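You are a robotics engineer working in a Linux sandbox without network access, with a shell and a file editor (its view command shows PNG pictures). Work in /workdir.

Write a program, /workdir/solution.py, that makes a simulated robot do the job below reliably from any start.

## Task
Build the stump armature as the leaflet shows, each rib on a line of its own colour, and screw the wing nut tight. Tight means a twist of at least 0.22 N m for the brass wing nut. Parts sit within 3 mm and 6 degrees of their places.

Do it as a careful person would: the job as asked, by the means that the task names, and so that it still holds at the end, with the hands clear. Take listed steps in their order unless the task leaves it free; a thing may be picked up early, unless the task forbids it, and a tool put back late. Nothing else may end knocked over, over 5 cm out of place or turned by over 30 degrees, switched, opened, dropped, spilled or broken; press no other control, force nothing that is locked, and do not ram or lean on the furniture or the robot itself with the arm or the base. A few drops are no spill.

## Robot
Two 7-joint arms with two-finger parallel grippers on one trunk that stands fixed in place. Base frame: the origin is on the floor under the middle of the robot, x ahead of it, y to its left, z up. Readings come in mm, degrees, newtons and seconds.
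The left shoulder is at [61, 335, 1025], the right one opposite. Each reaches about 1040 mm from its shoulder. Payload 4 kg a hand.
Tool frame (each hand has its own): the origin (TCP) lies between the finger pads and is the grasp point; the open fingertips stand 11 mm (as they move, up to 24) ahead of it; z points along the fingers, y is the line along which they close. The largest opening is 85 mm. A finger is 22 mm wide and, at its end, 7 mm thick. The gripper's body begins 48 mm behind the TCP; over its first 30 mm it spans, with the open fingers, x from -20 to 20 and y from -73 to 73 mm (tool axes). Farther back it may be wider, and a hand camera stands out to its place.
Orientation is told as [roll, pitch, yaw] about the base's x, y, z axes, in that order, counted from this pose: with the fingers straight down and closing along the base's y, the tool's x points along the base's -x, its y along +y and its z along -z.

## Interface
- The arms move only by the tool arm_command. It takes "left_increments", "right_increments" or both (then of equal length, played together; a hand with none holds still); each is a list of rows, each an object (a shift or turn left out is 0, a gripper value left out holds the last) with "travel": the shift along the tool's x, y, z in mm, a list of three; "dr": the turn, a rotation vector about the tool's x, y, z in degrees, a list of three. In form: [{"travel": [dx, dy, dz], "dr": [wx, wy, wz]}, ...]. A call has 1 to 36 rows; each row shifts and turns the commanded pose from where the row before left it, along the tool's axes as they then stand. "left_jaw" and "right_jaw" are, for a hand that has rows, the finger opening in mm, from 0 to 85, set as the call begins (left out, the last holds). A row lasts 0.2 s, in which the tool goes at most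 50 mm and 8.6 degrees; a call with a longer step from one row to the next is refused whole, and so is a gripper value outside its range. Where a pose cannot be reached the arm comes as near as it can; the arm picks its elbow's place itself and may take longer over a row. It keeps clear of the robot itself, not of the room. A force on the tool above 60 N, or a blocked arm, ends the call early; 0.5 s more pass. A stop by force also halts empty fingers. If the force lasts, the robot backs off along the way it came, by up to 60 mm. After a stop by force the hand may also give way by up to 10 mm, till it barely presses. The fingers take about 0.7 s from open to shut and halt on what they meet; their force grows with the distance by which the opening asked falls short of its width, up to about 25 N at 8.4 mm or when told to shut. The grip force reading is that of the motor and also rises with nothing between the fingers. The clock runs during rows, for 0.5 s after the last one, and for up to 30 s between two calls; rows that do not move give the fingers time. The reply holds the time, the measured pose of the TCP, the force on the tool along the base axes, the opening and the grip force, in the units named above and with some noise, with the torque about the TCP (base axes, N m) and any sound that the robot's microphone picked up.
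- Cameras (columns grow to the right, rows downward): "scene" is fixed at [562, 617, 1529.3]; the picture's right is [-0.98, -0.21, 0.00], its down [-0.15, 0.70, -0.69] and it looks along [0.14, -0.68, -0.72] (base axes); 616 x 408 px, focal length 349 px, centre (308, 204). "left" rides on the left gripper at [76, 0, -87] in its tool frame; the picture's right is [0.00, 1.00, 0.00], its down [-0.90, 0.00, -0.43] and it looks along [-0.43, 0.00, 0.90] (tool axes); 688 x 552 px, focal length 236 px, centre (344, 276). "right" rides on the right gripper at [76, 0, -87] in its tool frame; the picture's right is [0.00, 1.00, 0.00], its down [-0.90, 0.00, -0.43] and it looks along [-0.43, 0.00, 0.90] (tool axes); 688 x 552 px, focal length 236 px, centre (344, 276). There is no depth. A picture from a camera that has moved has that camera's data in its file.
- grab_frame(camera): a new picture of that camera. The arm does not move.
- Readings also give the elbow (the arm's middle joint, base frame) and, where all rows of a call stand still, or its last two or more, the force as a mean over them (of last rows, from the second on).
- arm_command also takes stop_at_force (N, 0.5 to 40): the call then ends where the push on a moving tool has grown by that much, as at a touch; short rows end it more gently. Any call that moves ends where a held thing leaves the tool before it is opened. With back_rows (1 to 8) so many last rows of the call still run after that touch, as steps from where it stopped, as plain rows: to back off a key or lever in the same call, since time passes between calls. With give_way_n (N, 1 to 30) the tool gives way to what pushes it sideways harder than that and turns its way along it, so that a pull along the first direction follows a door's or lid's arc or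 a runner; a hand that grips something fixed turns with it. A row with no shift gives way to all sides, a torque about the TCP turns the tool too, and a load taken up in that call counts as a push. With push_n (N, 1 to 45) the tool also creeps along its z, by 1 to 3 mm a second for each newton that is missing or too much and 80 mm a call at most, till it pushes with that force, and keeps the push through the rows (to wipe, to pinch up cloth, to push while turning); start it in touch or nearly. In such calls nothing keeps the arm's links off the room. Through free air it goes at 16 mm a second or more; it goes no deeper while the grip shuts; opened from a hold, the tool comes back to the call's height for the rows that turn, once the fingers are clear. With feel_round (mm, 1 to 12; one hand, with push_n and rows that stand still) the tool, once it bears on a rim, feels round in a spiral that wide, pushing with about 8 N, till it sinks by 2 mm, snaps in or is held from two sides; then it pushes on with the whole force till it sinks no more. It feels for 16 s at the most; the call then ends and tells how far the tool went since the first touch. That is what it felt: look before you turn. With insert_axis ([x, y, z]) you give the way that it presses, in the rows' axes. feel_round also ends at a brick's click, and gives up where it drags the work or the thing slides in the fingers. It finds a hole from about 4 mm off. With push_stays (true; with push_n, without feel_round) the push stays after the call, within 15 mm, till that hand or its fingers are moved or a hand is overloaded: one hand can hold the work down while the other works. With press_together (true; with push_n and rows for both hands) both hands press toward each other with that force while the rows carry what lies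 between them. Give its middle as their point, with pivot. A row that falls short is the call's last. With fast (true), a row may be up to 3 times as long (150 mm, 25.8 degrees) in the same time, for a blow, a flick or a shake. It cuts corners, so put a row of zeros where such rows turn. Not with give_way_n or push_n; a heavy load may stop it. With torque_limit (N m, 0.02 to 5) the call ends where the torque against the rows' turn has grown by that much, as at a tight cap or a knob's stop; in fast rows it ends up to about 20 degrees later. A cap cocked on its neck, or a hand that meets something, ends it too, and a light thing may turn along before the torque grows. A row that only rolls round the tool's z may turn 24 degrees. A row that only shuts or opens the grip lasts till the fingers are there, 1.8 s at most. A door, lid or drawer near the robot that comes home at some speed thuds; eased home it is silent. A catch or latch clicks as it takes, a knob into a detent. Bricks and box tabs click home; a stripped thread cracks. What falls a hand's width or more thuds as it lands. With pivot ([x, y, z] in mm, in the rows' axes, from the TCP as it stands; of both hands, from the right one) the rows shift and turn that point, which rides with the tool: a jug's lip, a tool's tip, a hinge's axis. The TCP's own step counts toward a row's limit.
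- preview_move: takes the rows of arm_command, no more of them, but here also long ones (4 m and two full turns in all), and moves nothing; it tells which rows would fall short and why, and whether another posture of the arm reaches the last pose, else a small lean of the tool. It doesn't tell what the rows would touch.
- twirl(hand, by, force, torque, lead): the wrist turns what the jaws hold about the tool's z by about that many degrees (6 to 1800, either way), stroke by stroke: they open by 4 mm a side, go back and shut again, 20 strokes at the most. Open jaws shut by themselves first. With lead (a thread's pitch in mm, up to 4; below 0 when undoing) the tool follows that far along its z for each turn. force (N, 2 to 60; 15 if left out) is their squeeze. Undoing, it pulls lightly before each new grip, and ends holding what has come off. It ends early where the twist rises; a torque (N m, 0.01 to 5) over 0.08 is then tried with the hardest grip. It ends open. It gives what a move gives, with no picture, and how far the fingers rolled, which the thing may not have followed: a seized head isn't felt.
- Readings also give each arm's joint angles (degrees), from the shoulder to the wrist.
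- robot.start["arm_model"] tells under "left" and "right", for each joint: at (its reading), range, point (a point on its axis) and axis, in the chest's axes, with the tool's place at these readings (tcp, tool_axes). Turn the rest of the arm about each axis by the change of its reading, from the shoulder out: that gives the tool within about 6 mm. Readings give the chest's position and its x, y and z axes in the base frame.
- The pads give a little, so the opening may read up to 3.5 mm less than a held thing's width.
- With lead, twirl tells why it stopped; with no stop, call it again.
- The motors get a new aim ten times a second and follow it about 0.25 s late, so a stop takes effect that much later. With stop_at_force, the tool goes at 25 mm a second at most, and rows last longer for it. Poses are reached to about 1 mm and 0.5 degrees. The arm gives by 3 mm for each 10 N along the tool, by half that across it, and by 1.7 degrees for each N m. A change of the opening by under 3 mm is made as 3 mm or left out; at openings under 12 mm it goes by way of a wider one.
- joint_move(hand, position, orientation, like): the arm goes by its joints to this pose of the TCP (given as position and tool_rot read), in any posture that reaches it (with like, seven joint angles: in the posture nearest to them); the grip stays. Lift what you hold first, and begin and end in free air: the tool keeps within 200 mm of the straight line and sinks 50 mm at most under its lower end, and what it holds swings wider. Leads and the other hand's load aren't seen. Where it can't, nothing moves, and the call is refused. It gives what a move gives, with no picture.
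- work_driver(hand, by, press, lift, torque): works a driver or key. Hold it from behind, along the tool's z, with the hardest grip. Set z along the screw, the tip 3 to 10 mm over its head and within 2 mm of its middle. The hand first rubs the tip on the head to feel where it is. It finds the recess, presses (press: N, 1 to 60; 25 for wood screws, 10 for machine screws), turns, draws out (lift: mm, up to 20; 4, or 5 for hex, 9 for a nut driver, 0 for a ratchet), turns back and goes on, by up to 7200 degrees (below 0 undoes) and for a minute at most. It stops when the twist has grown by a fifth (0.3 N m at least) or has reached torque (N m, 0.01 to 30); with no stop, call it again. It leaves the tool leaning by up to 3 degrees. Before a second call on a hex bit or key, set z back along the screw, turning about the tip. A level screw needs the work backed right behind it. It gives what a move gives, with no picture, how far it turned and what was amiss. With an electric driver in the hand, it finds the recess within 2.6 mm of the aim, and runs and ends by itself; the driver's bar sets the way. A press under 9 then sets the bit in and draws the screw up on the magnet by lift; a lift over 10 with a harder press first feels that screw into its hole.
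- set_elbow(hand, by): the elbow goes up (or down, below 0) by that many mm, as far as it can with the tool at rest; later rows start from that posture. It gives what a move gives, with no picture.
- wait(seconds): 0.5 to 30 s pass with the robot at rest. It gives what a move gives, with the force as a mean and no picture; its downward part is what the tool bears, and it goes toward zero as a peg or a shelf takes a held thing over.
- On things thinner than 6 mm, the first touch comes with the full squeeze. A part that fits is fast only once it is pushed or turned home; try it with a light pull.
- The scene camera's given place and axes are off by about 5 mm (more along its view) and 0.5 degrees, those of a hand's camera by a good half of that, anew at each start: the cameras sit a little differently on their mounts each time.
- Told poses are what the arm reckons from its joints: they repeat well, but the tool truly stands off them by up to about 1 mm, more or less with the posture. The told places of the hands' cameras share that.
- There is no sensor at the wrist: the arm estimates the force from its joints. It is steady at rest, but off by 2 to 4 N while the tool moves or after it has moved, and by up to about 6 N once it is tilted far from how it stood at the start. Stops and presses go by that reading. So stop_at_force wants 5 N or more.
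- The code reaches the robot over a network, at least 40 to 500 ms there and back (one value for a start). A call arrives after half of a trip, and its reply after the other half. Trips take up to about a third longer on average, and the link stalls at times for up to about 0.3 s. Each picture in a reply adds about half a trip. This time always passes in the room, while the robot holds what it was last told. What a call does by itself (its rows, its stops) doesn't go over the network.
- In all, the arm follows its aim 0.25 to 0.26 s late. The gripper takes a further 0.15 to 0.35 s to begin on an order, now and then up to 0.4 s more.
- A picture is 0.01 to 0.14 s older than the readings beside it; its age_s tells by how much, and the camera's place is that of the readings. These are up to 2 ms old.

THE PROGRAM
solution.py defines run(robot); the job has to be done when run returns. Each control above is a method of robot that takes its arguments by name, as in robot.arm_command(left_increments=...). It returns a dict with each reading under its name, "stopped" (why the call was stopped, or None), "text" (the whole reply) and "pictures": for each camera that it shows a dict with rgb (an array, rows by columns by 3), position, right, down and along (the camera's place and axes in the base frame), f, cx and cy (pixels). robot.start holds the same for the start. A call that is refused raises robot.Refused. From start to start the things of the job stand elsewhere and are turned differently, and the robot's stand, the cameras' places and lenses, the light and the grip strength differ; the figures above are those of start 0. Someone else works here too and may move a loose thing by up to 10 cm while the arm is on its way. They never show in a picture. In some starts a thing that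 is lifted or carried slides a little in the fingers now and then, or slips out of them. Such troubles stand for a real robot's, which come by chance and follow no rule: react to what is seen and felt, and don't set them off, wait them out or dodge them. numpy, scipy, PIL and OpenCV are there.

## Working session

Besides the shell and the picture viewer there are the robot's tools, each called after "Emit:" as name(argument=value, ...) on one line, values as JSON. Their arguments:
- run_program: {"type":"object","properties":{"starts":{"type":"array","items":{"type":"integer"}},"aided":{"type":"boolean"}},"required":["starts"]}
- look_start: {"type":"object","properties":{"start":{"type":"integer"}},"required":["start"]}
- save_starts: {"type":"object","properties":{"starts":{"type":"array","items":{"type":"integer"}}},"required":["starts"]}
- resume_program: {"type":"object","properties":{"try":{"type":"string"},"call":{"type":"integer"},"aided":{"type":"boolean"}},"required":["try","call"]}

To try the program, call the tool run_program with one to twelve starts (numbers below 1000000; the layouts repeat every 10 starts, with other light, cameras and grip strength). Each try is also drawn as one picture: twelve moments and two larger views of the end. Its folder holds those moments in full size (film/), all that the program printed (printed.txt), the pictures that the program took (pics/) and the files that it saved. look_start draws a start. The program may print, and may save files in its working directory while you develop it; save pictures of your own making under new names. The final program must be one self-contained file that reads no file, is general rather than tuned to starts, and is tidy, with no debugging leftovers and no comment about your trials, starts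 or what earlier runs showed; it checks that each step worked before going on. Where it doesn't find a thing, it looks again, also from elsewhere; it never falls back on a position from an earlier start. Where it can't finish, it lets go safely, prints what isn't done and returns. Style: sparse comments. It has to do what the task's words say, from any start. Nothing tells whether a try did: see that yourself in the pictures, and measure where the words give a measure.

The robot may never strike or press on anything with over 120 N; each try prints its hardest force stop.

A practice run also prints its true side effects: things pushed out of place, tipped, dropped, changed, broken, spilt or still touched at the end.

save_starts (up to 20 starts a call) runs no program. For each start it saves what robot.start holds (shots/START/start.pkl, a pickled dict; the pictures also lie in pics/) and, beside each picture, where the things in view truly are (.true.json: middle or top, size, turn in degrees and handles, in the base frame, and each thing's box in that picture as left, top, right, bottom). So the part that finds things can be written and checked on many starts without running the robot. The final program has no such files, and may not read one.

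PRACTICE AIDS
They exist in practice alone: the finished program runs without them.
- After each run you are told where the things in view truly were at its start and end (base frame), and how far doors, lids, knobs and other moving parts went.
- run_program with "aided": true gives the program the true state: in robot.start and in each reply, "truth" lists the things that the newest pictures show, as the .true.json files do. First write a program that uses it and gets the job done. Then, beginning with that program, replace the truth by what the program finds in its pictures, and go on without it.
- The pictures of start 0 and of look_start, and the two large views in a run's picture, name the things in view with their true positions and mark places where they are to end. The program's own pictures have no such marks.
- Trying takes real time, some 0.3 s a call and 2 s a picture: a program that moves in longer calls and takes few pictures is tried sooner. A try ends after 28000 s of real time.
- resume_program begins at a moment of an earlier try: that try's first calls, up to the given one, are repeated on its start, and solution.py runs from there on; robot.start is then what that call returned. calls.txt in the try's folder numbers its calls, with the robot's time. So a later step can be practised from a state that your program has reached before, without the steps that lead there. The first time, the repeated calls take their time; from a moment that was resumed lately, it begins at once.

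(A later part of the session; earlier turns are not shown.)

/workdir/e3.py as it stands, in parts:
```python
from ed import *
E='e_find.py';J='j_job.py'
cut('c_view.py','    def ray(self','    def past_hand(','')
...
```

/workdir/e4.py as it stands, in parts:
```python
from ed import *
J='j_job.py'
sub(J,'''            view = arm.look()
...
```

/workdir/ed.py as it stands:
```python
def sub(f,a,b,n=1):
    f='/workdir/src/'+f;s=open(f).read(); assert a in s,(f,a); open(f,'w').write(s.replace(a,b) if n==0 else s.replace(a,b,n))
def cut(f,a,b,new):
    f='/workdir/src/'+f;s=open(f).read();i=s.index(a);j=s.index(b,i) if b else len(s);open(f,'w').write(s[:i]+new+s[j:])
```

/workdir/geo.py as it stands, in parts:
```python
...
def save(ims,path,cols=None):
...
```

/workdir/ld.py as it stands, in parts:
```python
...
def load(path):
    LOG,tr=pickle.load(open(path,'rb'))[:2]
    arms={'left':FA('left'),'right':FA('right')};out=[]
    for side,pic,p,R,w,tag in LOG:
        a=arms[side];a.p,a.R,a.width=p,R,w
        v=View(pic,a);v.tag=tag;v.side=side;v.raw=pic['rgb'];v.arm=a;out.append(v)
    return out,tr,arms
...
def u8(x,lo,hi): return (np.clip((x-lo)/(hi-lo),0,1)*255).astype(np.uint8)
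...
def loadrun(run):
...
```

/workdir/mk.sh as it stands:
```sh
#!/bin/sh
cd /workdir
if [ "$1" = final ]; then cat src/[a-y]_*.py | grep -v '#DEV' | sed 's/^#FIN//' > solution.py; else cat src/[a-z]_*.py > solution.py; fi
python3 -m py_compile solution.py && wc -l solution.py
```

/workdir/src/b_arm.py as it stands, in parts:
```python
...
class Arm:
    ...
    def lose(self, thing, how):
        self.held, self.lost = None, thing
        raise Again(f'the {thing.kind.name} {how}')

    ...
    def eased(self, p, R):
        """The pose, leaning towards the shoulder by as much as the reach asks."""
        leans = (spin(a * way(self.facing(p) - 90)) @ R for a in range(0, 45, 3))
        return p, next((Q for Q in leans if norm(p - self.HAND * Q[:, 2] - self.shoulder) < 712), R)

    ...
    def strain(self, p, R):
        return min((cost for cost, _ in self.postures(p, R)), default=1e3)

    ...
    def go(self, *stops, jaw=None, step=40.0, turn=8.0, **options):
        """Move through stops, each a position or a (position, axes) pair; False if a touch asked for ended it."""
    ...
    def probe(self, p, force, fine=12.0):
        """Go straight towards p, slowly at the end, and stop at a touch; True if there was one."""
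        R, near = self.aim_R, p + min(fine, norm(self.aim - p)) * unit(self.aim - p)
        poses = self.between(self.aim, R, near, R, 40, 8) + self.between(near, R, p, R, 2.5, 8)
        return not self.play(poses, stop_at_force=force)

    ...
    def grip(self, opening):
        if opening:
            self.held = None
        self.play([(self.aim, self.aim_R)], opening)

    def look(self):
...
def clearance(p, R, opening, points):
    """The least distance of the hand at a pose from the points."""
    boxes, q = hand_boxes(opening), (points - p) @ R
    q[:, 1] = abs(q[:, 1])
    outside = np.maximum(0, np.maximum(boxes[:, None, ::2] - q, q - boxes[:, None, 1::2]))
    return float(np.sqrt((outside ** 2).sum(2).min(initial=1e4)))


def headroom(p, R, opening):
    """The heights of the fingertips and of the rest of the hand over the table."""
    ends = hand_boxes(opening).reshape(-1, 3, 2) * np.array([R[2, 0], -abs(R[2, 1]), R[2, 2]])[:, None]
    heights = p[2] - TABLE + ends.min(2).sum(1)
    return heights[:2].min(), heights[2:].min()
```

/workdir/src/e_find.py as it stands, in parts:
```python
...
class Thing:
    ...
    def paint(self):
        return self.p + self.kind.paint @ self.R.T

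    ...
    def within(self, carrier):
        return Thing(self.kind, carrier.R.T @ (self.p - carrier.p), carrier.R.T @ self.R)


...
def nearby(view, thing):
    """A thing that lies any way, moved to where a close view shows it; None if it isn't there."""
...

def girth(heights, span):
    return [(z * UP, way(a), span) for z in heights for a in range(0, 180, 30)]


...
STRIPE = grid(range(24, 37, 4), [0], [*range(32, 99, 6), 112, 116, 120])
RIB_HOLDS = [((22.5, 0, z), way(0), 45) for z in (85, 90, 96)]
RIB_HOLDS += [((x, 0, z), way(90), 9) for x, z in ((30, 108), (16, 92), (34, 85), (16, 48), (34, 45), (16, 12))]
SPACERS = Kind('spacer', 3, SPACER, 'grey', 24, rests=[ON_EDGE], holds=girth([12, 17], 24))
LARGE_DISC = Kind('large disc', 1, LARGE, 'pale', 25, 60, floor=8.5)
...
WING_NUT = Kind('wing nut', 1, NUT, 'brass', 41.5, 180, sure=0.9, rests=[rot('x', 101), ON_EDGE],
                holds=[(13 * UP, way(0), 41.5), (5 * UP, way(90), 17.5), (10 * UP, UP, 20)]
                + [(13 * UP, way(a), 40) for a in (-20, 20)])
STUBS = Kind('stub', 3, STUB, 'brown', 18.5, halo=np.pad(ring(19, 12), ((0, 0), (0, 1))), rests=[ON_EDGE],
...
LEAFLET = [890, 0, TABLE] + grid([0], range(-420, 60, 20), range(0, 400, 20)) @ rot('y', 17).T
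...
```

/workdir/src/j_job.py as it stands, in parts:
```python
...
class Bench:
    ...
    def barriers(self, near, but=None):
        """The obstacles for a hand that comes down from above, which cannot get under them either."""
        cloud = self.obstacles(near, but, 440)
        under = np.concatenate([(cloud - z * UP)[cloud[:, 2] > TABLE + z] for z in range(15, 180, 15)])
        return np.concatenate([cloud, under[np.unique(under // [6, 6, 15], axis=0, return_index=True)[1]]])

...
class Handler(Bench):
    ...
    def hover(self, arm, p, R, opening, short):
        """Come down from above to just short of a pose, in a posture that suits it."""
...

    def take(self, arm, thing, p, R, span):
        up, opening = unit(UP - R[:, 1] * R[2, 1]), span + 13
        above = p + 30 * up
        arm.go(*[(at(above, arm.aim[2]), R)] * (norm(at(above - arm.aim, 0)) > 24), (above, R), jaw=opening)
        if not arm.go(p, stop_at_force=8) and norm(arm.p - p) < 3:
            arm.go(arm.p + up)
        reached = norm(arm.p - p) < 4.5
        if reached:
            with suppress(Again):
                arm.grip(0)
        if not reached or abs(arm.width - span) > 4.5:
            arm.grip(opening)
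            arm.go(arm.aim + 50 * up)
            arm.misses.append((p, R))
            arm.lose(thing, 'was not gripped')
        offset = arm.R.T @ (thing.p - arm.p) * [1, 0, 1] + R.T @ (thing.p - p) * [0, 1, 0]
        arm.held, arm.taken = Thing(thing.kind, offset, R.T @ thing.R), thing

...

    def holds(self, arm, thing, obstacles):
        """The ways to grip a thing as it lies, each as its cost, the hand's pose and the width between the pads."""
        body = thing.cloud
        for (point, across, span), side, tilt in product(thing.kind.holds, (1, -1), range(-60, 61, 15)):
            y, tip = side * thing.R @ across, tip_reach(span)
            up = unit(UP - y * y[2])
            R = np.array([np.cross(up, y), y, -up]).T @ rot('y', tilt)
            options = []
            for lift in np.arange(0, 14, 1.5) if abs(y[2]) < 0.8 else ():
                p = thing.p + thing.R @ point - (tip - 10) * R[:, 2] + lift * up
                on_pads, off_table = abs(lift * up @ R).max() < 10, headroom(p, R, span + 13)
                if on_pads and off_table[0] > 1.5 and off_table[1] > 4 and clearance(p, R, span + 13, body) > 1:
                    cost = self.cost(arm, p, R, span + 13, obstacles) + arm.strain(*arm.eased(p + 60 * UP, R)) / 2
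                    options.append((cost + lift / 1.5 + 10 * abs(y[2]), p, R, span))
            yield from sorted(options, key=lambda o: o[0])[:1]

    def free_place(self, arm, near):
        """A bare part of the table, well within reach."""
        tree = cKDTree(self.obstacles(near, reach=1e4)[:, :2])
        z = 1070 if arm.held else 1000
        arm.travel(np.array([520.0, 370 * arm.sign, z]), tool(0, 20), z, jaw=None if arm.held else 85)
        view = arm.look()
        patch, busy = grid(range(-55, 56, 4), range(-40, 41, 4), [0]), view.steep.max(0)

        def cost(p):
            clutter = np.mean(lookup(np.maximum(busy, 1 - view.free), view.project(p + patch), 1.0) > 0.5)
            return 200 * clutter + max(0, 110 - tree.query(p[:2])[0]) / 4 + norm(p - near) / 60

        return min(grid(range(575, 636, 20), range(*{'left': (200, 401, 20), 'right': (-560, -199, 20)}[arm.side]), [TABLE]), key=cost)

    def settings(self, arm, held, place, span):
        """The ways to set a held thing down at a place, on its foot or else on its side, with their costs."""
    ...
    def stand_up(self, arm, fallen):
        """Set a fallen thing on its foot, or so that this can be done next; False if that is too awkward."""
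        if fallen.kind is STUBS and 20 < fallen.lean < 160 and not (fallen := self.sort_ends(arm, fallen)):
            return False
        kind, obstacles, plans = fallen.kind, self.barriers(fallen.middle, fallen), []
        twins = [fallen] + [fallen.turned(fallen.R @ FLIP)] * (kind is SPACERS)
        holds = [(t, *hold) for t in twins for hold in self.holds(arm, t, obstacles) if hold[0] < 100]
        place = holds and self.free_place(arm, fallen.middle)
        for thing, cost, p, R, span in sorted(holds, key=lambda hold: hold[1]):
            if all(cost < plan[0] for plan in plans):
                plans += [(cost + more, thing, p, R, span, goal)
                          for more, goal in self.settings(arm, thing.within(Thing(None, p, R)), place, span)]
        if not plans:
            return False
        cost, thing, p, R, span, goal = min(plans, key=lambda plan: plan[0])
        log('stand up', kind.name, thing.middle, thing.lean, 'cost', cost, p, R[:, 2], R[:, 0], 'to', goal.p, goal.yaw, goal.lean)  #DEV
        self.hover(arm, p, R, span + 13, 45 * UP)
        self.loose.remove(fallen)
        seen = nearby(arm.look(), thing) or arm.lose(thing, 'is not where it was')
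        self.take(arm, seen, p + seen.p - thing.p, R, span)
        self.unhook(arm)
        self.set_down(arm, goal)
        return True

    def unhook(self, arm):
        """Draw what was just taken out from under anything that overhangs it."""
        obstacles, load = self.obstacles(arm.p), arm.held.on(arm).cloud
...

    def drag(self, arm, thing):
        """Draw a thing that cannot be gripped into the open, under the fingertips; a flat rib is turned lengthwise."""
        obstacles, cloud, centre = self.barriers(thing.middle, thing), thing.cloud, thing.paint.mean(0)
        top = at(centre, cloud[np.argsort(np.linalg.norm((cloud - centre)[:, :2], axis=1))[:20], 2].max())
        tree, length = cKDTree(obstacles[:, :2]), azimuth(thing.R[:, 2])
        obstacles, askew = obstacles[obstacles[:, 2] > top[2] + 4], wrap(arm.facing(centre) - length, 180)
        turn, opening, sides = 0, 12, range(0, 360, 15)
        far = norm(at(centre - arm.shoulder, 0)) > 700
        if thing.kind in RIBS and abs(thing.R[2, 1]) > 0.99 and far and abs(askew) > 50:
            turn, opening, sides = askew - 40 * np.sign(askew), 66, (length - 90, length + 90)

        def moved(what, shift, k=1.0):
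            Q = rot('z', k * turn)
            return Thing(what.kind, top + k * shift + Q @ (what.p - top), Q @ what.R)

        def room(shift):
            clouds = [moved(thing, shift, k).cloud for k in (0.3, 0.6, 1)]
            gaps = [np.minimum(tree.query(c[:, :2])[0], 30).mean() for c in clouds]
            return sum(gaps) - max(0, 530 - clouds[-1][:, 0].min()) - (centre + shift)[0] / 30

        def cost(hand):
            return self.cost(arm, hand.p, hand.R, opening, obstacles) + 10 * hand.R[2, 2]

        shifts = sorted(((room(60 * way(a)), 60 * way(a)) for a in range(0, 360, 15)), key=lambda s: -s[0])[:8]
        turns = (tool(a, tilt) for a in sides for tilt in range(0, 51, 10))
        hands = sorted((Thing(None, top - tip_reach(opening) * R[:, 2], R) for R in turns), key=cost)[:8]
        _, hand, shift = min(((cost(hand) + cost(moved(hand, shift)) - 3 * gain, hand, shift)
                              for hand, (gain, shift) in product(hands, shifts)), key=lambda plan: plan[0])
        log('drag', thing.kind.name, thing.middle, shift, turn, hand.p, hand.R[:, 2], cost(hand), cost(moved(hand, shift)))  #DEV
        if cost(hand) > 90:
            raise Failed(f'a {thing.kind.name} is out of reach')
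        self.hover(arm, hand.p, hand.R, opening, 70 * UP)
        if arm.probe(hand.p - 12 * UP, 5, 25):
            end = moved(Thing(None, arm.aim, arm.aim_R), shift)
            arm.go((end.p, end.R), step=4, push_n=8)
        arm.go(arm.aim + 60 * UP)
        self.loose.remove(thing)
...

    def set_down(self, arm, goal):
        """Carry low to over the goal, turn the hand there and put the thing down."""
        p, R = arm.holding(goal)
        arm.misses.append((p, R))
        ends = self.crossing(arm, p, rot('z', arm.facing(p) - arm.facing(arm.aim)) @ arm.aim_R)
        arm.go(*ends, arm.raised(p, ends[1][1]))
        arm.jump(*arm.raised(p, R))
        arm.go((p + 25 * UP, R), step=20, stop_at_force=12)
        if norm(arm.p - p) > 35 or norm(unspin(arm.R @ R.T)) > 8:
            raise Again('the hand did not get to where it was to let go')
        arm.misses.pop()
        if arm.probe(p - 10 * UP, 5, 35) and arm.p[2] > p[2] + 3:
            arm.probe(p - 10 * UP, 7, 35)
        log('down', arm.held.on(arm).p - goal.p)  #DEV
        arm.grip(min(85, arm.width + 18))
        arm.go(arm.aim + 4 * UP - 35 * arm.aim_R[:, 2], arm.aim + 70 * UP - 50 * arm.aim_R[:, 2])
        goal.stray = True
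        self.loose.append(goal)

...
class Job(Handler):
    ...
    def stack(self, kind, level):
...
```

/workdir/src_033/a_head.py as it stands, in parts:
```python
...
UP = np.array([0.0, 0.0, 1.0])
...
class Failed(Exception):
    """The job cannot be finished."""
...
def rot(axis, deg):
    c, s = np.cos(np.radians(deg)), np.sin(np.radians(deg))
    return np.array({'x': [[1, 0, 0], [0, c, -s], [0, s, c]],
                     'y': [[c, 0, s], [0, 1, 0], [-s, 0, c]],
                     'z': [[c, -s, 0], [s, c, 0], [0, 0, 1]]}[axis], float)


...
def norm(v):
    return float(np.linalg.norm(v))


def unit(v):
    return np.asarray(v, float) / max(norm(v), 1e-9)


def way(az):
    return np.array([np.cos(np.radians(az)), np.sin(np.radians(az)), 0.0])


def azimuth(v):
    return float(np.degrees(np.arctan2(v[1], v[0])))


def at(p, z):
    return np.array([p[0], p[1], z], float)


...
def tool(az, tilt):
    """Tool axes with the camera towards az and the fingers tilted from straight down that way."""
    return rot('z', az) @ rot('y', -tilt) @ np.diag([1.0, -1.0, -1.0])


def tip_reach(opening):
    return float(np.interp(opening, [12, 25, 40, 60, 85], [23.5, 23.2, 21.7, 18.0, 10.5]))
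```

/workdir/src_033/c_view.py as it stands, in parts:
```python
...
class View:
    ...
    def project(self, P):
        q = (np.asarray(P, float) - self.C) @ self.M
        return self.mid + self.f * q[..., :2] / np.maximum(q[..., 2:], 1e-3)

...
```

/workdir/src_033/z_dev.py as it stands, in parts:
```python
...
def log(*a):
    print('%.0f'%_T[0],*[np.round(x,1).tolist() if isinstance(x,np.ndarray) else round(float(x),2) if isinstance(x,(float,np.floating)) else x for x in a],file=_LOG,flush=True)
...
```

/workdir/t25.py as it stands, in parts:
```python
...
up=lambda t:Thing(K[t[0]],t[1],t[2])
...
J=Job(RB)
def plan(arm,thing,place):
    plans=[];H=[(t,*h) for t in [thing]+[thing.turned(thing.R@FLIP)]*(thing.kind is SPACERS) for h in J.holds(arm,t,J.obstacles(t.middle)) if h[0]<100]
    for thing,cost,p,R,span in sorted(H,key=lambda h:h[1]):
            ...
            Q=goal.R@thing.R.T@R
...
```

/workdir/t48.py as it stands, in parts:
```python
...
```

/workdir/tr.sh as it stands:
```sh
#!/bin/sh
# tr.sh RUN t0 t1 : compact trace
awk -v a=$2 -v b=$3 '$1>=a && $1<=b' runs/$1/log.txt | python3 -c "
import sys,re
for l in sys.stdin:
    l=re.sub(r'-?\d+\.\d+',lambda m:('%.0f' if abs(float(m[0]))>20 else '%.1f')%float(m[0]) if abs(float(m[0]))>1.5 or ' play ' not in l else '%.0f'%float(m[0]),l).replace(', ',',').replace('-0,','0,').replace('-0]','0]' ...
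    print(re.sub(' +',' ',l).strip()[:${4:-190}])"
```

```bash
cd /workdir; cat t25.py; cat t47.py; cat dv.py | head -20; time python3 t48.py 036_start72:420:red_rib:840,-269,744 036_start88:414:red_rib:800,-298,744
```

```text
from ld import *
import time,sys
class RB:
    class Refused(Exception): pass
    start=pickle.load(open(sorted(glob.glob('shots/*/start.pkl'))[0],'rb'))
K={k.name:k for k in [*globals().values()] if isinstance(k,Kind)}
up=lambda t:Thing(K[t[0]],t[1],t[2])
S=pickle.load(open('runs/019_start33/states.pkl','rb'))
rng=np.random.default_rng(int(sys.argv[1]))
J=Job(RB)
def plan(arm,thing,place):
    plans=[];H=[(t,*h) for t in [thing]+[thing.turned(thing.R@FLIP)]*(thing.kind is SPACERS) for h in J.holds(arm,t,J.obstacles(t.middle)) if h[0]<100]
    for thing,cost,p,R,span in sorted(H,key=lambda h:h[1]):
      if all(cost<pl[0] for pl in plans):
        for more,goal in J.settings(arm,thing.within(Thing(None,p,R)),place,span):
            Q=goal.R@thing.R.T@R
            plans.append((cost+more,cost,more,p,R,span,goal,Q))
    return len(H),min(plans,key=lambda x:x[0],default=None)
def case(kind,n):
    st=S[n];J.base=up(st['base']);J.slots=[up(t) for t in st['slots']];J.built=[up(t) for t in st['built']];J.loose=[up(t) for t in st['loose']]
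    J.loose.remove(next(t for t in J.loose if t.kind is kind))
def report(arm,t,note=''):
    kind=t.kind
    t0=time.time();nh,pl=plan(arm,t,np.array([595,(-500 if kind in RIBS else -560) if arm is J.right else 400,740.]))
    print(kind.name,note,np.round(t.middle),'az',round(azimuth(t.R[:,2])),'holds',nh,pl and ('cost %.0f=%.0f+%.0f span %d z %.2f -> lean %d zQ %.2f camz %.1f %.1f'%(*pl[:3],pl[5],pl[4][2,2],pl[6].lean,pl[7][2,2],pl[4][2,0],pl[7][2,0])),'%.1fs'%(time.time()-t0))
def rest(kind,R,area):
    while True:
        Q=rot('z',rng.uniform(0,360))@R
        c=np.array([rng.uniform(*area[:2]),rng.uniform(*area[2:]),0])
        t=Thing(kind,at(c-Q@kind.shape.middle,TABLE-(kind.shape.points@Q.T)[:,2].min()),Q)
        d=cKDTree(J.obstacles(t.middle)).query(t.cloud)[0].min()
        if d>4 and norm(at(t.middle-J.base.p,0))>115: return t
if __name__=='__main__':
  case(STUBS,17)
  for i in range(3): report(J.right,rest(STUBS,FLIP,(560,640,-420,-280)),'inv')
  for i in range(3): report(J.right,rest(STUBS,ON_EDGE,(520,720,-480,-230)))
  for kind,n in ((RED_RIB,9),(BLUE_RIB,12)):
    case(kind,n)
    for i in range(4): report(J.right,rest(kind,kind.rests[i%2],(560,760,-400,-200)),'flat')
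    for a in (20,35,50,130,145,160): report(J.right,rest(kind,ON_EDGE@rot('z',a-0)if a<90 else ON_EDGE.T@rot('z',180-a),(560,760,-400,-200)),'roll%d'%a)
    for R in (rot('y',-90),rot('y',98)): report(J.right,rest(kind,R,(560,760,-400,-200)),'edge')
import sys;sys.argv=['',0]
from t25 import *
case(WING_NUT,15)
for a in (90,101,121):
  for i in range(4): report(J.right,rest(WING_NUT,rot('x',a),(540,640,-420,-250)),str(a))
import sys,pickle,glob,numpy as np,cv2
from PIL import Image
from geo import save
np.set_printoptions(precision=2,suppress=True,linewidth=160)
def lab(im,t):
    im=np.ascontiguousarray(im).copy();cv2.putText(im,str(t),(3,14),0,.5,(255,255,0),1);return im
[ 840. -270.  745.] [[-1.0, -0.01, -0.03], [0.03, -0.01, -1.0], [0.01, -1.0, 0.01]] low 739.0541554327973
 holds [(1045, np.float64(-0.7), 45), (1043, np.float64(-0.9), 45), (1042, np.float64(-1.0), 45), (1040, np.float64(-1.0), 45), (1042, np.float64(-1.0), 45), (1043, np.float64(-0.9), 45), (1045, np.float64(-0.7), 45), (1045, np.float64(-0.7), 45), (1043, np.float64(-0.9), 45), (1042, np.float64(-1.0), 45), (1040, np.float64(-1.0), 45), (1042, np.float64(-1.0), 45), (1043, np.float64(-0.9), 45), (1045, np.float64(-0.7), 45), (1045, np.float64(-0.7), 45), (1043, np.float64(-0.9), 45), (1042, np.float64(-1.0), 45), (1040, np.float64(-1.0), 45), (1042, np.float64(-1.0), 45), (1043, np.float64(-0.9), 45), (1046, np.float64(-0.7), 45), (1046, np.float64(-0.7), 45), (1043, np.float64(-0.9), 45), (1042, np.float64(-1.0), 45), (1040, np.float64(-1.0), 45), (1042, np.float64(-1.0), 45), (1043, np.float64(-0.9), 45), (1045, np.float64(-0.7), 45), (1045, np.float64(-0.7), 45), (1043, np.float64(-0.9), 45)]
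red rib  [ 840. -270.  745.] az -92 holds 0 None 0.3s
[ 800. -298.  744.] [[-0.95, -0.02, 0.31], [-0.31, -0.01, -0.95], [0.02, -1.0, 0.0]] low 738.4919091073272
 holds [(1133, np.float64(-0.7), 45), (1115, np.float64(-1.0), 45), (1114, np.float64(-1.0), 45), (1115, np.float64(-1.0), 45), (1117, np.float64(-0.7), 45), (1117, np.float64(-0.7), 45), (1115, np.float64(-1.0), 45), (1114, np.float64(-1.0), 45), (1115, np.float64(-1.0), 45), (1133, np.float64(-0.7), 45), (1134, np.float64(-0.7), 45), (1115, np.float64(-1.0), 45), (1114, np.float64(-1.0), 45), (1115, np.float64(-1.0), 45), (1117, np.float64(-0.7), 45), (1117, np.float64(-0.7), 45), (1115, np.float64(-1.0), 45), (1114, np.float64(-1.0), 45), (1115, np.float64(-1.0), 45), (1134, np.float64(-0.7), 45), (1151, np.float64(-0.7), 45), (1115, np.float64(-1.0), 45), (1114, np.float64(-1.0), 45), (1115, np.float64(-1.0), 45), (1117, np.float64(-0.7), 45), (1117, np.float64(-0.7), 45), (1115, np.float64(-1.0), 45), (1114, np.float64(-1.0), 45), (1115, np.float64(-1.0), 45), (1151, np.float64(-0.7), 45)]
red rib  [ 800. -298.  744.] az -72 holds 0 None 0.2s
real	0m35.639s
user	0m35.444s
sys	0m0.228s
```

```bash
cd /workdir; cat > t50.py <<'E'
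from ld import *
L=loadrun('036_start72');st=pickle.load(open('runs/036_start72/states.pkl','rb'))[11]
v=L[46];_,p,R=st['slots'][0]
sl=sorted(st['slots'],key=lambda s:-s[1][1]);_,p,R=sl[0];print(p,azimuth(R[:,0]))
ims=[]
for i in (45,46,47):
  v=L[i]
  for z in (19,):
    U,V=np.meshgrid(np.arange(-40,200,.4),np.arange(60,-140,-.4))
    P=p+np.stack([U,V,U*0+z],-1)@R.T
    uv=v.project(P).astype(np.float32)
    im=cv2.remap(u8(np.clip(v.rgb,0,9)**.7,0,1.35),uv[...,0],uv[...,1],cv2.INTER_CUBIC)
    for u in (-14,0,78,94): cv2.line(im,(int((u+40)/.4),0),(int((u+40)/.4),60),(0,255,0))
    for w in (24,0): cv2.line(im,(0,int((60-w)/.4)),(50,int((60-w)/.4)),(0,255,0))
    ims.append(im)
Image.fromarray(np.hstack(ims)).save('v/a.jpg',quality=90)
E
python3 t50.py
```

```text
[ 701.53 -271.83  746.  ] -1.5704880488771664
```

View /workdir/v/a.jpg

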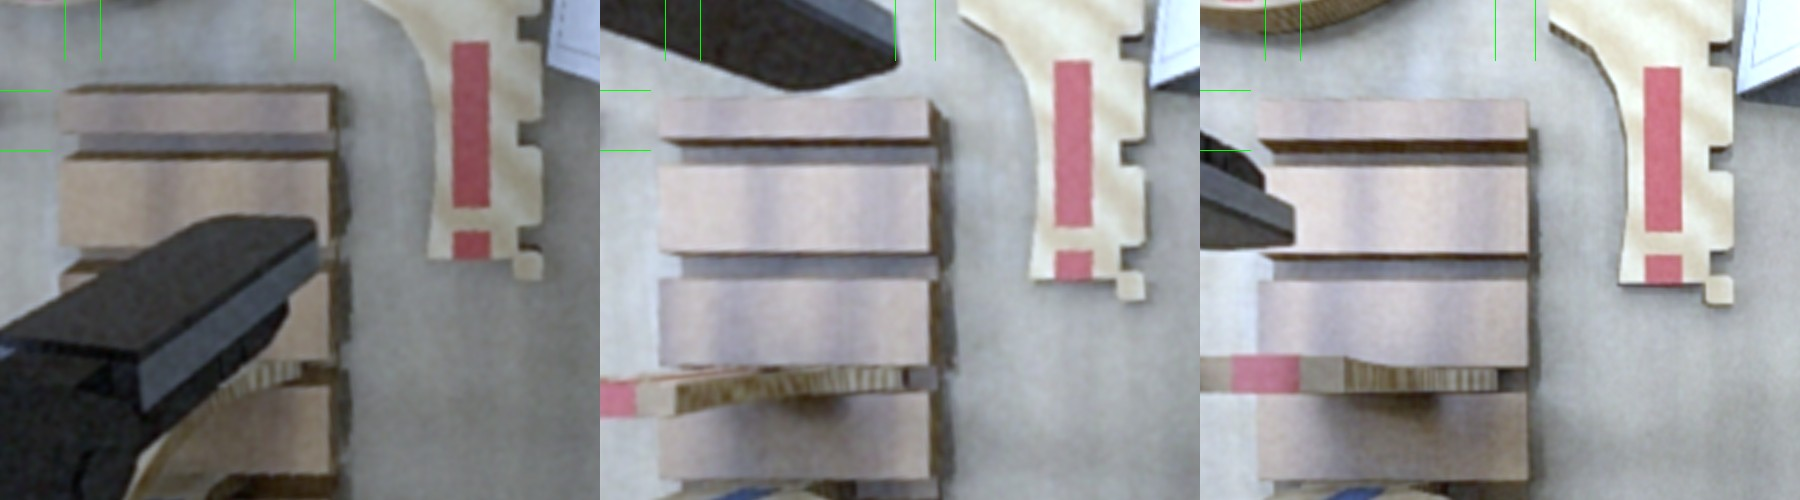

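```bash
cd /workdir; cat > t51.py <<'E'
import sys;A=sys.argv[1:];sys.argv=['',0]
from t25 import *
for run,t in (('036_start72',460),('036_start88',452)):
    ST=pickle.load(open(f'runs/{run}/states.pkl','rb'));st=ST[11]
    J.base=up(st['base']);J.slots=[up(x) for x in st['slots']];J.built=[up(x) for x in st['built']];J.loose=[up(x) for x in st['loose']]
    t=[x for x in J.loose if x.kind is RED_RIB][0];print(t.middle,t.lean)
    ob=J.barriers(t.middle,t)
    for a in (-40,-30,-20,-10,10,20,30,40):
        sp=45/np.cos(np.radians(a))+12*abs(np.tan(np.radians(a)))
        RED_RIB.holds=[((22.5,0,z),rot('y',a)@way(0),sp) for z in (70,80,90,100,110)]
        H=sorted(J.holds(J.right,t,ob),key=lambda h:h[0])
        print(a,round(sp),[(int(h[0]),h[2][:,2].round(1).tolist(),round(((h[1]-t.p)@t.R)[2]),round(J.right.strain(h[1],h[2])),round(clearance(h[1],h[2],sp+13,ob))) for h in H[:2]])
E
python3 t51.py
```

```text
[ 840.33 -269.6   744.54] 89.59388339097345
-40 69 [(46, [0.3, -0.4, -0.9], 108, 2, 6), (46, [0.3, -0.4, -0.9], 108, 2, 6)]
-30 59 [(54, [0.3, -0.6, -0.7], 105, 5, 2), (54, [0.3, -0.6, -0.7], 105, 5, 2)]
-20 52 [(1039, [-0.0, -0.0, -1.0], 110, 1000, 17), (1039, [-0.0, -0.0, -1.0], 110, 1000, 17)]
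-10 48 [(1040, [-0.0, -0.0, -1.0], 70, 1000, 19), (1040, [-0.0, -0.0, -1.0], 70, 1000, 19)]
10 48 [(1040, [-0.0, 0.0, -1.0], 70, 1000, 19), (1040, [-0.0, 0.0, -1.0], 70, 1000, 19)]
20 52 [(1039, [-0.0, 0.0, -1.0], 110, 1000, 17), (1039, [-0.0, 0.0, -1.0], 110, 1000, 17)]
30 59 [(47, [0.3, 0.4, -0.9], 74, 3, 6), (47, [0.3, 0.4, -0.9], 74, 3, 6)]
40 69 [(36, [0.3, 0.4, -0.9], 102, 0, 6), (39, [0.3, 0.4, -0.9], 82, 0, 7)]
[ 800.06 -297.95  743.9 ] 89.86352970936552
-40 69 [(115, [0.2, -0.2, -1.0], 69, 0, 0), (115, [0.2, -0.2, -1.0], 69, 0, 0)]
-30 59 [(115, [0.2, -0.2, -1.0], 68, 1, 0), (115, [0.2, -0.2, -1.0], 68, 1, 0)]
-20 52 [(116, [0.3, -0.4, -0.9], 105, 0, 0), (116, [0.3, -0.4, -0.9], 105, 0, 0)]
-10 48 [(118, [0.3, -0.6, -0.7], 63, 1, 0), (118, [0.3, -0.6, -0.7], 63, 1, 0)]
10 48 [(1114, [-0.0, -0.0, -1.0], 90, 1000, 0), (1114, [-0.0, -0.0, -1.0], 90, 1000, 0)]
20 52 [(1113, [-0.0, 0.0, -1.0], 90, 1000, 0), (1113, [-0.0, 0.0, -1.0], 90, 1000, 0)]
30 59 [(1113, [-0.0, 0.0, -1.0], 70, 1000, 0), (1113, [-0.0, 0.0, -1.0], 70, 1000, 0)]
40 69 [(117, [0.2, 0.5, -0.9], 72, 1, 0), (117, [0.2, 0.5, -0.9], 72, 1, 0)]
```

```bash
cd /workdir; cp -r src src_036; python3 - <<'E'
from ed import *
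cut('j_job.py',"    def drag(self, arm, thing):","    def set_down(self, arm, goal):",'''    def drag(self, arm, thing):
        """Draw a thing that cannot be gripped into the open, under the fingertips."""
        obstacles, cloud, centre = self.barriers(thing.middle, thing), thing.cloud, thing.paint.mean(0)
        top = at(centre, cloud[np.argsort(np.linalg.norm((cloud - centre)[:, :2], axis=1))[:20], 2].max())
        tree = cKDTree(np.concatenate([obstacles, LEAFLET])[:, :2])
        obstacles = obstacles[obstacles[:, 2] > top[2] + 4]

        def room(shift):
            gaps = [np.minimum(tree.query((cloud + k * shift)[:, :2])[0], 30).mean() for k in (0.3, 0.6, 1)]
            return sum(gaps) - max(0, 530 - (cloud + shift)[:, 0].min()) - (centre + shift)[0] / 30

        def cost(R, shift=0):
            return self.cost(arm, top + shift - tip_reach(12) * R[:, 2], R, 12, obstacles) + 10 * R[2, 2]

        shifts = sorted((r * way(a) for r in (35, 60) for a in range(0, 360, 15)), key=room)[-12:]
        hands = sorted((tool(a, tilt) for a in range(0, 360, 15) for tilt in range(0, 51, 10)), key=cost)[:8]
        R, shift = min(product(hands, shifts), key=lambda plan: cost(plan[0]) + cost(*plan) - 3 * room(plan[1]))
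        log('drag', thing.kind.name, thing.middle, shift, R[:, 2], cost(R), cost(R, shift))  #DEV
        if cost(R) > 90:
            raise Failed(f'a {thing.kind.name} is out of reach')
        p = top - tip_reach(12) * R[:, 2]
        self.hover(arm, p, R, 12, 70 * UP)
        if arm.probe(p - 12 * UP, 5, 25):
            arm.go(arm.aim + shift, step=4, push_n=8)
        arm.go(arm.aim + 60 * UP)
        self.loose.remove(thing)
        arm.lost = Thing(thing.kind, thing.p + shift, thing.R)

''')
sub('e_find.py',"RIB_HOLDS += [((x, 0, z), way(90), 9)","""RIB_HOLDS += [((22.5, 0, z), rot('y', a * side) @ way(0), span)
              for z in (78, 100) for a, span in ((25, 55), (40, 69)) for side in (1, -1)]
RIB_HOLDS += [((x, 0, z), way(90), 9)""")
E
cat ed.py; sed -n '/def drag/,/def set_down/p' src/j_job.py | tail -5; cat rs.py
```

```text
def sub(f,a,b,n=1):
    f='/workdir/src/'+f;s=open(f).read(); assert a in s,(f,a); open(f,'w').write(s.replace(a,b) if n==0 else s.replace(a,b,n))
def cut(f,a,b,new):
    f='/workdir/src/'+f;s=open(f).read();i=s.index(a);j=s.index(b,i) if b else len(s);open(f,'w').write(s[:i]+new+s[j:])
        arm.go(arm.aim + 60 * UP)
        self.loose.remove(thing)
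        arm.lost = Thing(thing.kind, thing.p + shift, thing.R)

    def set_down(self, arm, goal):
#!/usr/bin/env python3
"""rs.py RUN STEP [extra.py] : solution.py that resumes at a step of a run; prints the call number"""
import sys,pickle,base64,os
run,step=sys.argv[1],int(sys.argv[2])
os.system('./mk.sh')
st=pickle.load(open('runs/%s/states.pkl'%run,'rb'))[step]
calls=[l.split() for l in open('runs/%s/calls.txt'%run)]
c=[c for c in calls if c[3]!='grab_frame' and float(c[1])<=st['t']+0.35][-1]
s=open('solution.py').read()+'\nimport base64\nRESUME=pickle.loads(base64.b64decode(%r))\n'%base64.b64encode(pickle.dumps(st))
for f in sys.argv[3:]: s+=open(f).read()
open('solution.py','w').write(s)
print('try',run,'call',c,'t',st['t'])
```

```bash
cd /workdir; cat > exp7.py <<'E'

_skip0=skip
def skip(job,n): return n>RESUME['n'] or _skip0(job,n)
E
python3 rs.py 036_start72 11 exp7.py
```

```text
1807 solution.py
try 036_start72 call ['207', '459.8', 's', 'arm_command'] t 459.8
```

Emit:
resume_program(try="036_start72", call=207, aided=true)

```text
start 72: the program ran to its end; ended at 701 s after 87 calls; force stops 0; side effects: none; picture: runs/037_start72/film.png
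truly, at the start (base frame, mm): armature base middle [683.0, -105.0, 834.0], turned -93.0 degrees; large slotted disc middle [606.0, 95.0, 752.0], turned -86.0 degrees; spacer tube middle [836.0, 81.0, 750.0], turned -96.0 degrees; small slotted disc middle [637.0, 278.0, 752.0], turned -60.0 degrees; spacer tube middle [728.0, 255.0, 750.0], turned -90.0 degrees; small slotted disc middle [731.0, 96.0, 752.0], turned -90.0 degrees; spacer tube middle [746.0, 346.0, 750.0], turned -79.0 degrees; red root rib middle [741.0, -272.0, 811.0], turned -1.0 degrees; blue branch rib middle [735.0, -410.0, 811.0], turned -1.0 degrees; red root rib middle [740.0, -318.0, 811.0], turned -1.0 degrees; blue branch rib middle [734.0, -456.0, 811.0], turned -1.0 degrees; red root rib middle [739.0, -364.0, 811.0], turned -1.0 degrees; blue branch rib middle [732.0, -502.0, 811.0], turned -1.0 degrees; branch stub middle [634.0, -250.0, 762.0], turned -84.0 degrees; branch stub middle [560.0, -315.0, 762.0], turned -69.0 degrees; branch stub middle [563.0, -430.0, 762.0], turned -107.0 degrees
truly, at the end (base frame, mm): armature base middle [683.0, -105.0, 834.0], turned -93.0 degrees; large slotted disc middle [683.0, -105.0, 796.0], turned -153.0 degrees; small slotted disc middle [683.0, -106.0, 884.0], turned 147.0 degrees; small slotted disc middle [683.0, -106.0, 840.0], turned -153.0 degrees; red root rib middle [631.0, -71.0, 829.0], turned 147.0 degrees; blue branch rib middle [735.0, -410.0, 811.0], turned -1.0 degrees; red root rib middle [679.0, -169.0, 829.0], turned -93.0 degrees; blue branch rib middle [734.0, -456.0, 811.0], turned -1.0 degrees; red root rib middle [741.0, -76.0, 829.0], turned 27.0 degrees; blue branch rib middle [732.0, -502.0, 811.0], turned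 -1.0 degrees; branch stub middle [634.0, -250.0, 762.0], turned -84.0 degrees; branch stub middle [560.0, -315.0, 762.0], turned -69.0 degrees; branch stub middle [563.0, -430.0, 762.0], turned -107.0 degrees; crown ring middle [808.0, 246.0, 754.0], turned -80.0 degrees; brass wing nut middle [634.0, -501.0, 751.0], turned -18.0 degrees; vent pin middle [651.0, 545.0, 779.0], turned -90.0 degrees
Trying again: the red rib was not gripped.
Trying again: the red rib was not gripped.
```

```bash
cd /workdir; ./tr.sh 037_start72 0 660 150 | grep -v -E 'glimpse|pinned|sight|F \[[^]]*\] T -?0 w 85' | head -60
```

```text
0 STEP 11
465 r play [520,-370,1000] err [0,-1,0] 0 F 0 T -0 w 85 [3,11,12,107,-8,43,14]
465 stand up red rib [840,-270,744] 90 cost 97 [855,-285,758] [0.3,0.4,-0.9] [-0.6,-0.6,-0.5] to [637,-516,744] 156 90
474 r jump [855,-285,1050] err [0.4,0.6,-1.1] [-0.1,0.3,0.3] F [-1.5,0.5,0.8] T -0.3 w 85 [-6,55,1,28,-28,72,-120]
475 r play [855,-285,975] err [0,1,0] 0 F 0 T -0 w 82 [-6,58,0,35,-28,66,-117]
483 r play [855,-285,803] err [1,-1,0] 0 F [0,1,1] T -0 w 82 [-6,70,0,37,-29,57,-113] {'stop_at_force': 12}
483 close [0.3,1.2,0.1] 0.9
484 r play [855,-284,788] err [1,-1,1] 0 F [-1,0,2] T -0 w 82 [-6,71,0,38,-30,56,-112]
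486 r play [855,-283,758] err [-1,0,-1] 0 F [-1,0,1] T -0 w 82 [-6,74,0,39,-30,53,-111] {'stop_at_force': 8}
489 r play [855,-283,758] err [0,0,6.3] 0 F [-2.4,-1,7.3] T -0 w 54 [-6,74,0,37,-30,55,-110]
491 r play [855,-283,758] err [0,0,8.6] [1,0,0] F [-1,1,1] T -0 w 82 [-6,74,0,37,-30,55,-111]
492 r play [855,-284,808] err [-1,0,0] 0 F [-1,1,0] T -0 w 82 [-6,70,1,38,-30,58,-113]
492 AGAIN the red rib was not gripped
494 r play [855,-284,1050] err [0,-1,0] 0 F [0,1,0] T -0 w 82 [-6,55,2,29,-29,71,-120]
501 r jump [696,-280,1050] err [0.0,-0.1,0.8] [0.2,-0.1,0.2] F [0.1,-1.0,0.7] T 0.0 w 82 [4,38,-2,53,1,77,0]
540 stand up red rib [859,-253,744] 89 cost 69 [849,-292,758] [0.5,0.1,-0.9] [0.8,0.2,0.5] to [637,-516,744] 156 90
543 r play [849,-292,975] err [1,0,-1] 0 F [-1,1,1] T -0 w 82 [-2,52,-6,46,-1,53,13]
550 r play [849,-292,803] err [0,0,-1] 0 F [-1,0,1] T -0 w 82 [-3,61,-7,59,-1,30,15] {'stop_at_force': 12}
550 close [-0.2,-0.2,-0.1] 1.0
552 r play [849,-292,788] err 0 0 F [-1,1,2.0] T -0 w 82 [-3,62,-7,60,-1,29,16]
553 r play [849,-292,758] err [0,0,-1] 0 F [-1,1,2.5] T -0 w 82 [-3,65,-7,60,-1,26,16] {'stop_at_force': 8}
556 r play [849,-292,758] err [1,1,5.7] 0 F [-1,1,5.2] T -0 w 51 [-3,65,-8,60,-2,26,16]
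558 r play [849,-292,758] err [1,1,6.5] [1,0,0] F [-1,1,1] T -0 w 82 [-4,64,-8,60,-2,26,17]
559 r play [849,-292,808] err [0,-1,0] 0 F [0,1,0] T -0 w 82 [-3,61,-8,59,-1,31,16]
559 AGAIN the red rib was not gripped
589 stand up red rib [879,-260,745] 89 cost 21 [860,-289,765] [0.4,0.2,-0.9] [-0.8,-0.4,-0.5] to [552,-528,740] -54 0.0
599 r jump [860,-289,1050] err [-0.1,-0.8,-0.1] [-0.0,-0.0,0.0] F [-1.1,1.1,1.4] T -0.2 w 85 [-3,51,2,38,-20,62,-142]
600 r play [860,-289,975] err 0 0 F [-1,0,0] T -0 w 58 [-2,57,3,36,-20,63,-143]
608 r play [860,-289,810] err 0 0 F [-1.7,1,1] T -0 w 58 [-4,64,-2,50,-22,42,-135] {'stop_at_force': 12}
608 close [-0.3,0.8,-0.1] 0.9
610 r play [860,-288,795] err [-1,0,-1] 0 F [-1,0,0] T -0 w 58 [-4,66,-2,50,-22,40,-134]
612 r play [860,-288,765] err 0 0 F [-1,0,1] T -0 w 58 [-4,68,-2,51,-22,38,-133] {'stop_at_force': 8}
614 r play [860,-288,765] err [-1,0,1] 0 F [-1,1,3.0] T -0 w 48 [-4,68,-2,51,-22,38,-133]
614 unhook [0.0,0.0,0.0] 0.0 0.0
619 r play [548,-559,986] err [0,0,1] 0 F [-1,0,0] T -0 w 48 [-36,20,-2,102,-29,37,-124]
619 REFUSED [548,-559,986] [-36,19.6,-1.5,102,-29,37,-124] [-54,36,-0.0,98,-67,69,130] it found no way there; nothing moved
619 REFUSED [548,-559,986] [-36,19.6,-1.5,102,-29,37,-124] [-70,38,-24,98,-56,58,124] it found no way there; nothing moved
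619 REFUSED [548,-559,986] [-36,19.6,-1.5,102,-29,37,-124] [-39,38,24,98,-76,81,135] it found no way there; nothing moved
619 REFUSED [548,-559,986] [-36,19.6,-1.5,102,-29,37,-124] [-82,44,-45,98,-42,48,113] it found no way there; nothing moved
625 r jump [548,-559,1000] err [-0.1,0.1,0.9] [-0.1,-0.1,-0.3] F [-0.4,0.1,-2.2] T -0.0 w 48 [-17,26,1,83,14,62,-56]
625 REFUSED [548,-559,986] [-17.2,26,1.4,83,13.5,62,-56] [-54,36,-0.0,98,-67,69,130] it found no way there; nothing moved
625 REFUSED [548,-559,986] [-17.2,26,1.4,83,13.5,62,-56] [-70,38,-24,98,-56,58,124] it found no way there; nothing moved
625 REFUSED [548,-559,986] [-17.2,26,1.4,83,13.5,62,-56] [-39,38,24,98,-76,81,135] it found no way there; nothing moved
636 r jump [548,-559,986] err [0.3,0.2,0.2] [-0.2,-0.0,0.0] F [-0.5,2.7,-0.2] T -0.7 w 48 [-82,45,-45,97,-41,48,113]
642 r play [548,-559,861] err 0 0 F [-1,0,1] T -0 w 48 [-81,60,-44,101,-40,36,125] {'stop_at_force': 12}
645 r play [548,-559,826] err [0,1,11.9] 0 F [-1,1,2.0] T -0 w 48 [-81,63,-44,100,-39,34,127] {'stop_at_force': 5} STOP 14 F changed by as much as
645 down [0.0,0.4,1.9]
646 r play [548,-558,838] err 0 0 F [-1,1,1] T -0 w 67 [-81,63,-44,100,-39,34,127]
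648 r play [514,-584,934] err 0 0 F [-1.6,0,0] T -1 w 67 [-87,51,-44,99,-37,47,119]
648 fetch red rib [552,-528,740] -54 -17.8
649 r play [513,-584,1050] err [1,-1,0] 0 F [-2.0,1,-1] T -1 w 67 [-88,39,-46,92,-38,59,107]
657 r jump [572,-556,1050] err [-0.2,0.1,0.1] [0.1,-0.2,-0.1] F [0.6,0.7,0.1] T -0.1 w 67 [-20,27,1,71,6,72,-35]
658 r play [572,-556,975] err [1,0,0] 0 F [-1,0,2] T 0 w 50 [-20,30,1,81,7,59,-36]
```

```bash
cd /workdir; python3 - <<'E'
from ed import *
cut('e_find.py',"def girth(heights, span):","BAND = ",'''def hold(point, across, span, spare=13):
    """A place to grip: the line along which the fingers shut, the width between them then, and the opening before."""
    return np.array(point), across, span, span + spare


def girth(heights, span):
    return [hold(z * UP, way(a), span) for z in heights for a in range(0, 180, 30)]


''')
cut('e_find.py',"RIB_HOLDS = [","SPACERS = ",'''RIB_HOLDS = [hold((22.5, 0, z), way(0), 45) for z in (85, 90, 96)]
RIB_HOLDS += [hold((22.5, 0, z), rot('y', slant) @ way(0), 45, 32) for z in (80, 100) for slant in (35, -35)]
RIB_HOLDS += [hold((x, 0, z), way(90), 9) for x, z in ((30, 108), (16, 92), (34, 85), (16, 48), (34, 45), (16, 12))]
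''')
sub('e_find.py',"""holds=[(13 * UP, way(0), 41.5), (5 * UP, way(90), 17.5), (10 * UP, UP, 20)]
                + [(13 * UP, way(a), 40) for a in (-20, 20)])""","""holds=[hold(13 * UP, way(0), 41.5), hold(5 * UP, way(90), 17.5), hold(10 * UP, UP, 20)]
                + [hold(13 * UP, way(a), 40) for a in (-20, 20)])""")
sub('j_job.py',"""    def take(self, arm, thing, p, R, span):
        up, opening = unit(UP - R[:, 1] * R[2, 1]), span + 13
""","""    def take(self, arm, thing, p, R, span, opening=None):
        up, opening = unit(UP - R[:, 1] * R[2, 1]), opening or span + 13
""")
sub('j_job.py',"if not reached or abs(arm.width - span) > 4.5:","if not (reached and span - 4.5 < arm.width < opening - 8.5):")
cut('j_job.py',"    def holds(self, arm, thing, obstacles):","    def free_place",'''    def holds(self, arm, thing, obstacles):
        """The ways to grip a thing as it lies, each as its cost, the hand's pose, the span and the opening."""
        body = thing.cloud
        for (point, across, span, opening), side, tilt in product(thing.kind.holds, (1, -1), range(-60, 61, 15)):
            y, tip = side * thing.R @ across, tip_reach(span)
            up = unit(UP - y * y[2])
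            R = np.array([np.cross(up, y), y, -up]).T @ rot('y', tilt)
            options = []
            for lift in np.arange(0, 14, 1.5) if abs(y[2]) < 0.8 else ():
                p = thing.p + thing.R @ point - (tip - 10) * R[:, 2] + lift * up
                on_pads, off_table = abs(lift * up @ R).max() < 10, headroom(p, R, span + 13)
                if on_pads and off_table[0] > 1.5 and off_table[1] > 4 and clearance(p, R, opening, body) > 1:
                    cost = self.cost(arm, p, R, opening, obstacles) + arm.strain(*arm.eased(p + 60 * UP, R)) / 2
                    options.append((cost + lift / 1.5 + 10 * abs(y[2]), p, R, span, opening))
            yield from sorted(options, key=lambda o: o[0])[:1]

''')
cut('j_job.py',"        holds = [(t, *hold) for t in twins","        self.unhook(arm)",'''        holds = [(t, *hold) for t in twins for hold in self.holds(arm, t, obstacles) if hold[0] < 100]
        place = holds and self.free_place(arm, fallen.middle)
        for thing, cost, p, R, span, opening in sorted(holds, key=lambda hold: hold[1]):
            if all(cost < plan[0] for plan in plans):
                plans += [(cost + more, thing, p, R, span, opening, goal)
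                          for more, goal in self.settings(arm, thing.within(Thing(None, p, R)), place, span)]
        if not plans:
            return False
        cost, thing, p, R, span, opening, goal = min(plans, key=lambda plan: plan[0])
        log('stand up', kind.name, thing.middle, thing.lean, 'cost', cost, p, R[:, 2], R[:, 0], opening, 'to', goal.p, goal.yaw, goal.lean)  #DEV
        self.hover(arm, p, R, opening, 45 * UP)
        self.loose.remove(fallen)
        seen = nearby(arm.look(), thing) or arm.lose(thing, 'is not where it was')
        self.take(arm, seen, p + seen.p - thing.p, R, span, opening)
''')
sub('j_job.py',"""        self.set_down(arm, goal)
        return True
""","""        self.set_down(arm, goal)
        if opening > span + 13:  # A slanting grip turns the thing as it shuts.
            arm.lost = self.loose.pop()
        return True
""")
sub('j_job.py',"holds = [(t, *hold) for t in twins for hold in self.holds(arm, t, obstacles) if hold[0] < 100]","holds = [(t, *grip) for t in twins for grip in self.holds(arm, t, obstacles) if grip[0] < 100]")
sub('j_job.py',"sorted(holds, key=lambda hold: hold[1])","sorted(holds, key=lambda grip: grip[1])")
E
sed -i 's/for thing,cost,p,R,span in/for thing,cost,p,R,span,_ in/' t25.py
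python3 t48.py 036_start72:420:red_rib:840,-269,744 | tail -1; python3 t25.py 1 | tail -24;  python3 rs.py 036_start72 11 exp7.py
```

```text
red rib  [ 840. -270.  745.] az -92 holds 6 cost 101=42+60 span 45 z -0.87 -> lean 90 zQ -0.86 camz -0.5 -0.5 1.0s
red rib flat [ 705. -292.  744.] az -104 holds 5 cost 66=9+57 span 45 z -1.00 -> lean 90 zQ -1.00 camz -0.0 -0.0 1.5s
red rib flat [ 688. -229.  744.] az 112 holds 0 None 1.3s
red rib flat [ 662. -249.  744.] az 93 holds 4 cost 19=10+9 span 45 z -1.00 -> lean 0 zQ -0.00 camz 0.0 -1.0 1.6s
red rib flat [ 724. -263.  744.] az 143 holds 28 cost 7=5+2 span 45 z -0.97 -> lean 0 zQ -0.26 camz 0.3 -1.0 3.0s
red rib roll20 [ 598. -240.  758.] az -167 holds 7 cost 69=8+61 span 45 z -0.96 -> lean 90 zQ -0.98 camz -0.0 0.2 0.5s
red rib roll35 [ 758. -248.  766.] az -18 holds 0 None 0.0s
red rib roll50 [ 605. -288.  773.] az -44 holds 0 None 1.4s
red rib roll130 [ 597. -265.  773.] az 102 holds 38 cost 11=9+2 span 9 z -0.74 -> lean 0 zQ -0.26 camz 0.2 -1.0 7.0s
red rib roll145 [ 717. -217.  766.] az 21 holds 33 cost 75=17+58 span 45 z -0.62 -> lean 90 zQ -0.92 camz 0.6 0.4 4.4s
red rib roll160 [ 690. -283.  758.] az 71 holds 24 cost 14=10+4 span 45 z -0.94 -> lean 0 zQ -0.00 camz 0.0 1.0 4.3s
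red rib edge [ 572. -272.  779.] az -48 holds 39 cost 4=0+4 span 9 z -0.97 -> lean 0 zQ -0.26 camz -0.3 1.0 3.0s
red rib edge [ 574. -384.  771.] az 17 holds 42 cost 3=0+3 span 9 z -0.87 -> lean 0 zQ -0.37 camz -0.5 0.9 3.5s
blue rib flat [ 585. -239.  744.] az 179 holds 14 cost 19=21+-1 span 45 z -0.71 -> lean 0 zQ -0.71 camz -0.7 0.7 1.5s
blue rib flat [ 716. -344.  744.] az 167 holds 0 None 1.2s
blue rib flat [ 570. -234.  744.] az -150 holds 58 cost 8=4+4 span 45 z -1.00 -> lean 0 zQ -0.00 camz 0.0 -1.0 3.5s
blue rib flat [ 745. -267.  744.] az 23 holds 45 cost 8=4+4 span 45 z -1.00 -> lean 0 zQ -0.00 camz 0.0 1.0 2.5s
blue rib roll20 [ 722. -204.  757.] az -110 holds 1 cost 69=12+58 span 45 z -0.96 -> lean 90 zQ -0.98 camz -0.0 -0.2 0.2s
blue rib roll35 [ 749. -208.  764.] az 13 holds 0 None 0.0s
blue rib roll50 [ 753. -247.  771.] az 167 holds 27 cost 12=8+4 span 9 z -0.74 -> lean 0 zQ -0.26 camz -0.2 1.0 2.4s
blue rib roll130 [ 705. -239.  768.] az -15 holds 12 cost 71=13+58 span 45 z -0.67 -> lean 90 zQ -1.00 camz -0.4 0.1 4.9s
blue rib roll145 [ 741. -219.  762.] az 50 holds 18 cost 73=12+62 span 45 z -0.88 -> lean 90 zQ -0.93 camz 0.0 0.4 3.0s
blue rib roll160 [ 644. -347.  754.] az 51 holds 26 cost 12=9+4 span 45 z -0.94 -> lean 0 zQ -0.00 camz 0.0 1.0 2.6s
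blue rib edge [ 618. -244.  776.] az -173 holds 20 cost 5=1+4 span 9 z -0.97 -> lean 0 zQ -0.26 camz -0.3 1.0 3.1s
blue rib edge [ 594. -250.  777.] az 9 holds 30 cost 6=0+6 span 9 z -0.97 -> lean 0 zQ -0.12 camz -0.3 1.0 3.3s
1813 solution.py
try 036_start72 call ['207', '459.8', 's', 'arm_command'] t 459.8
```

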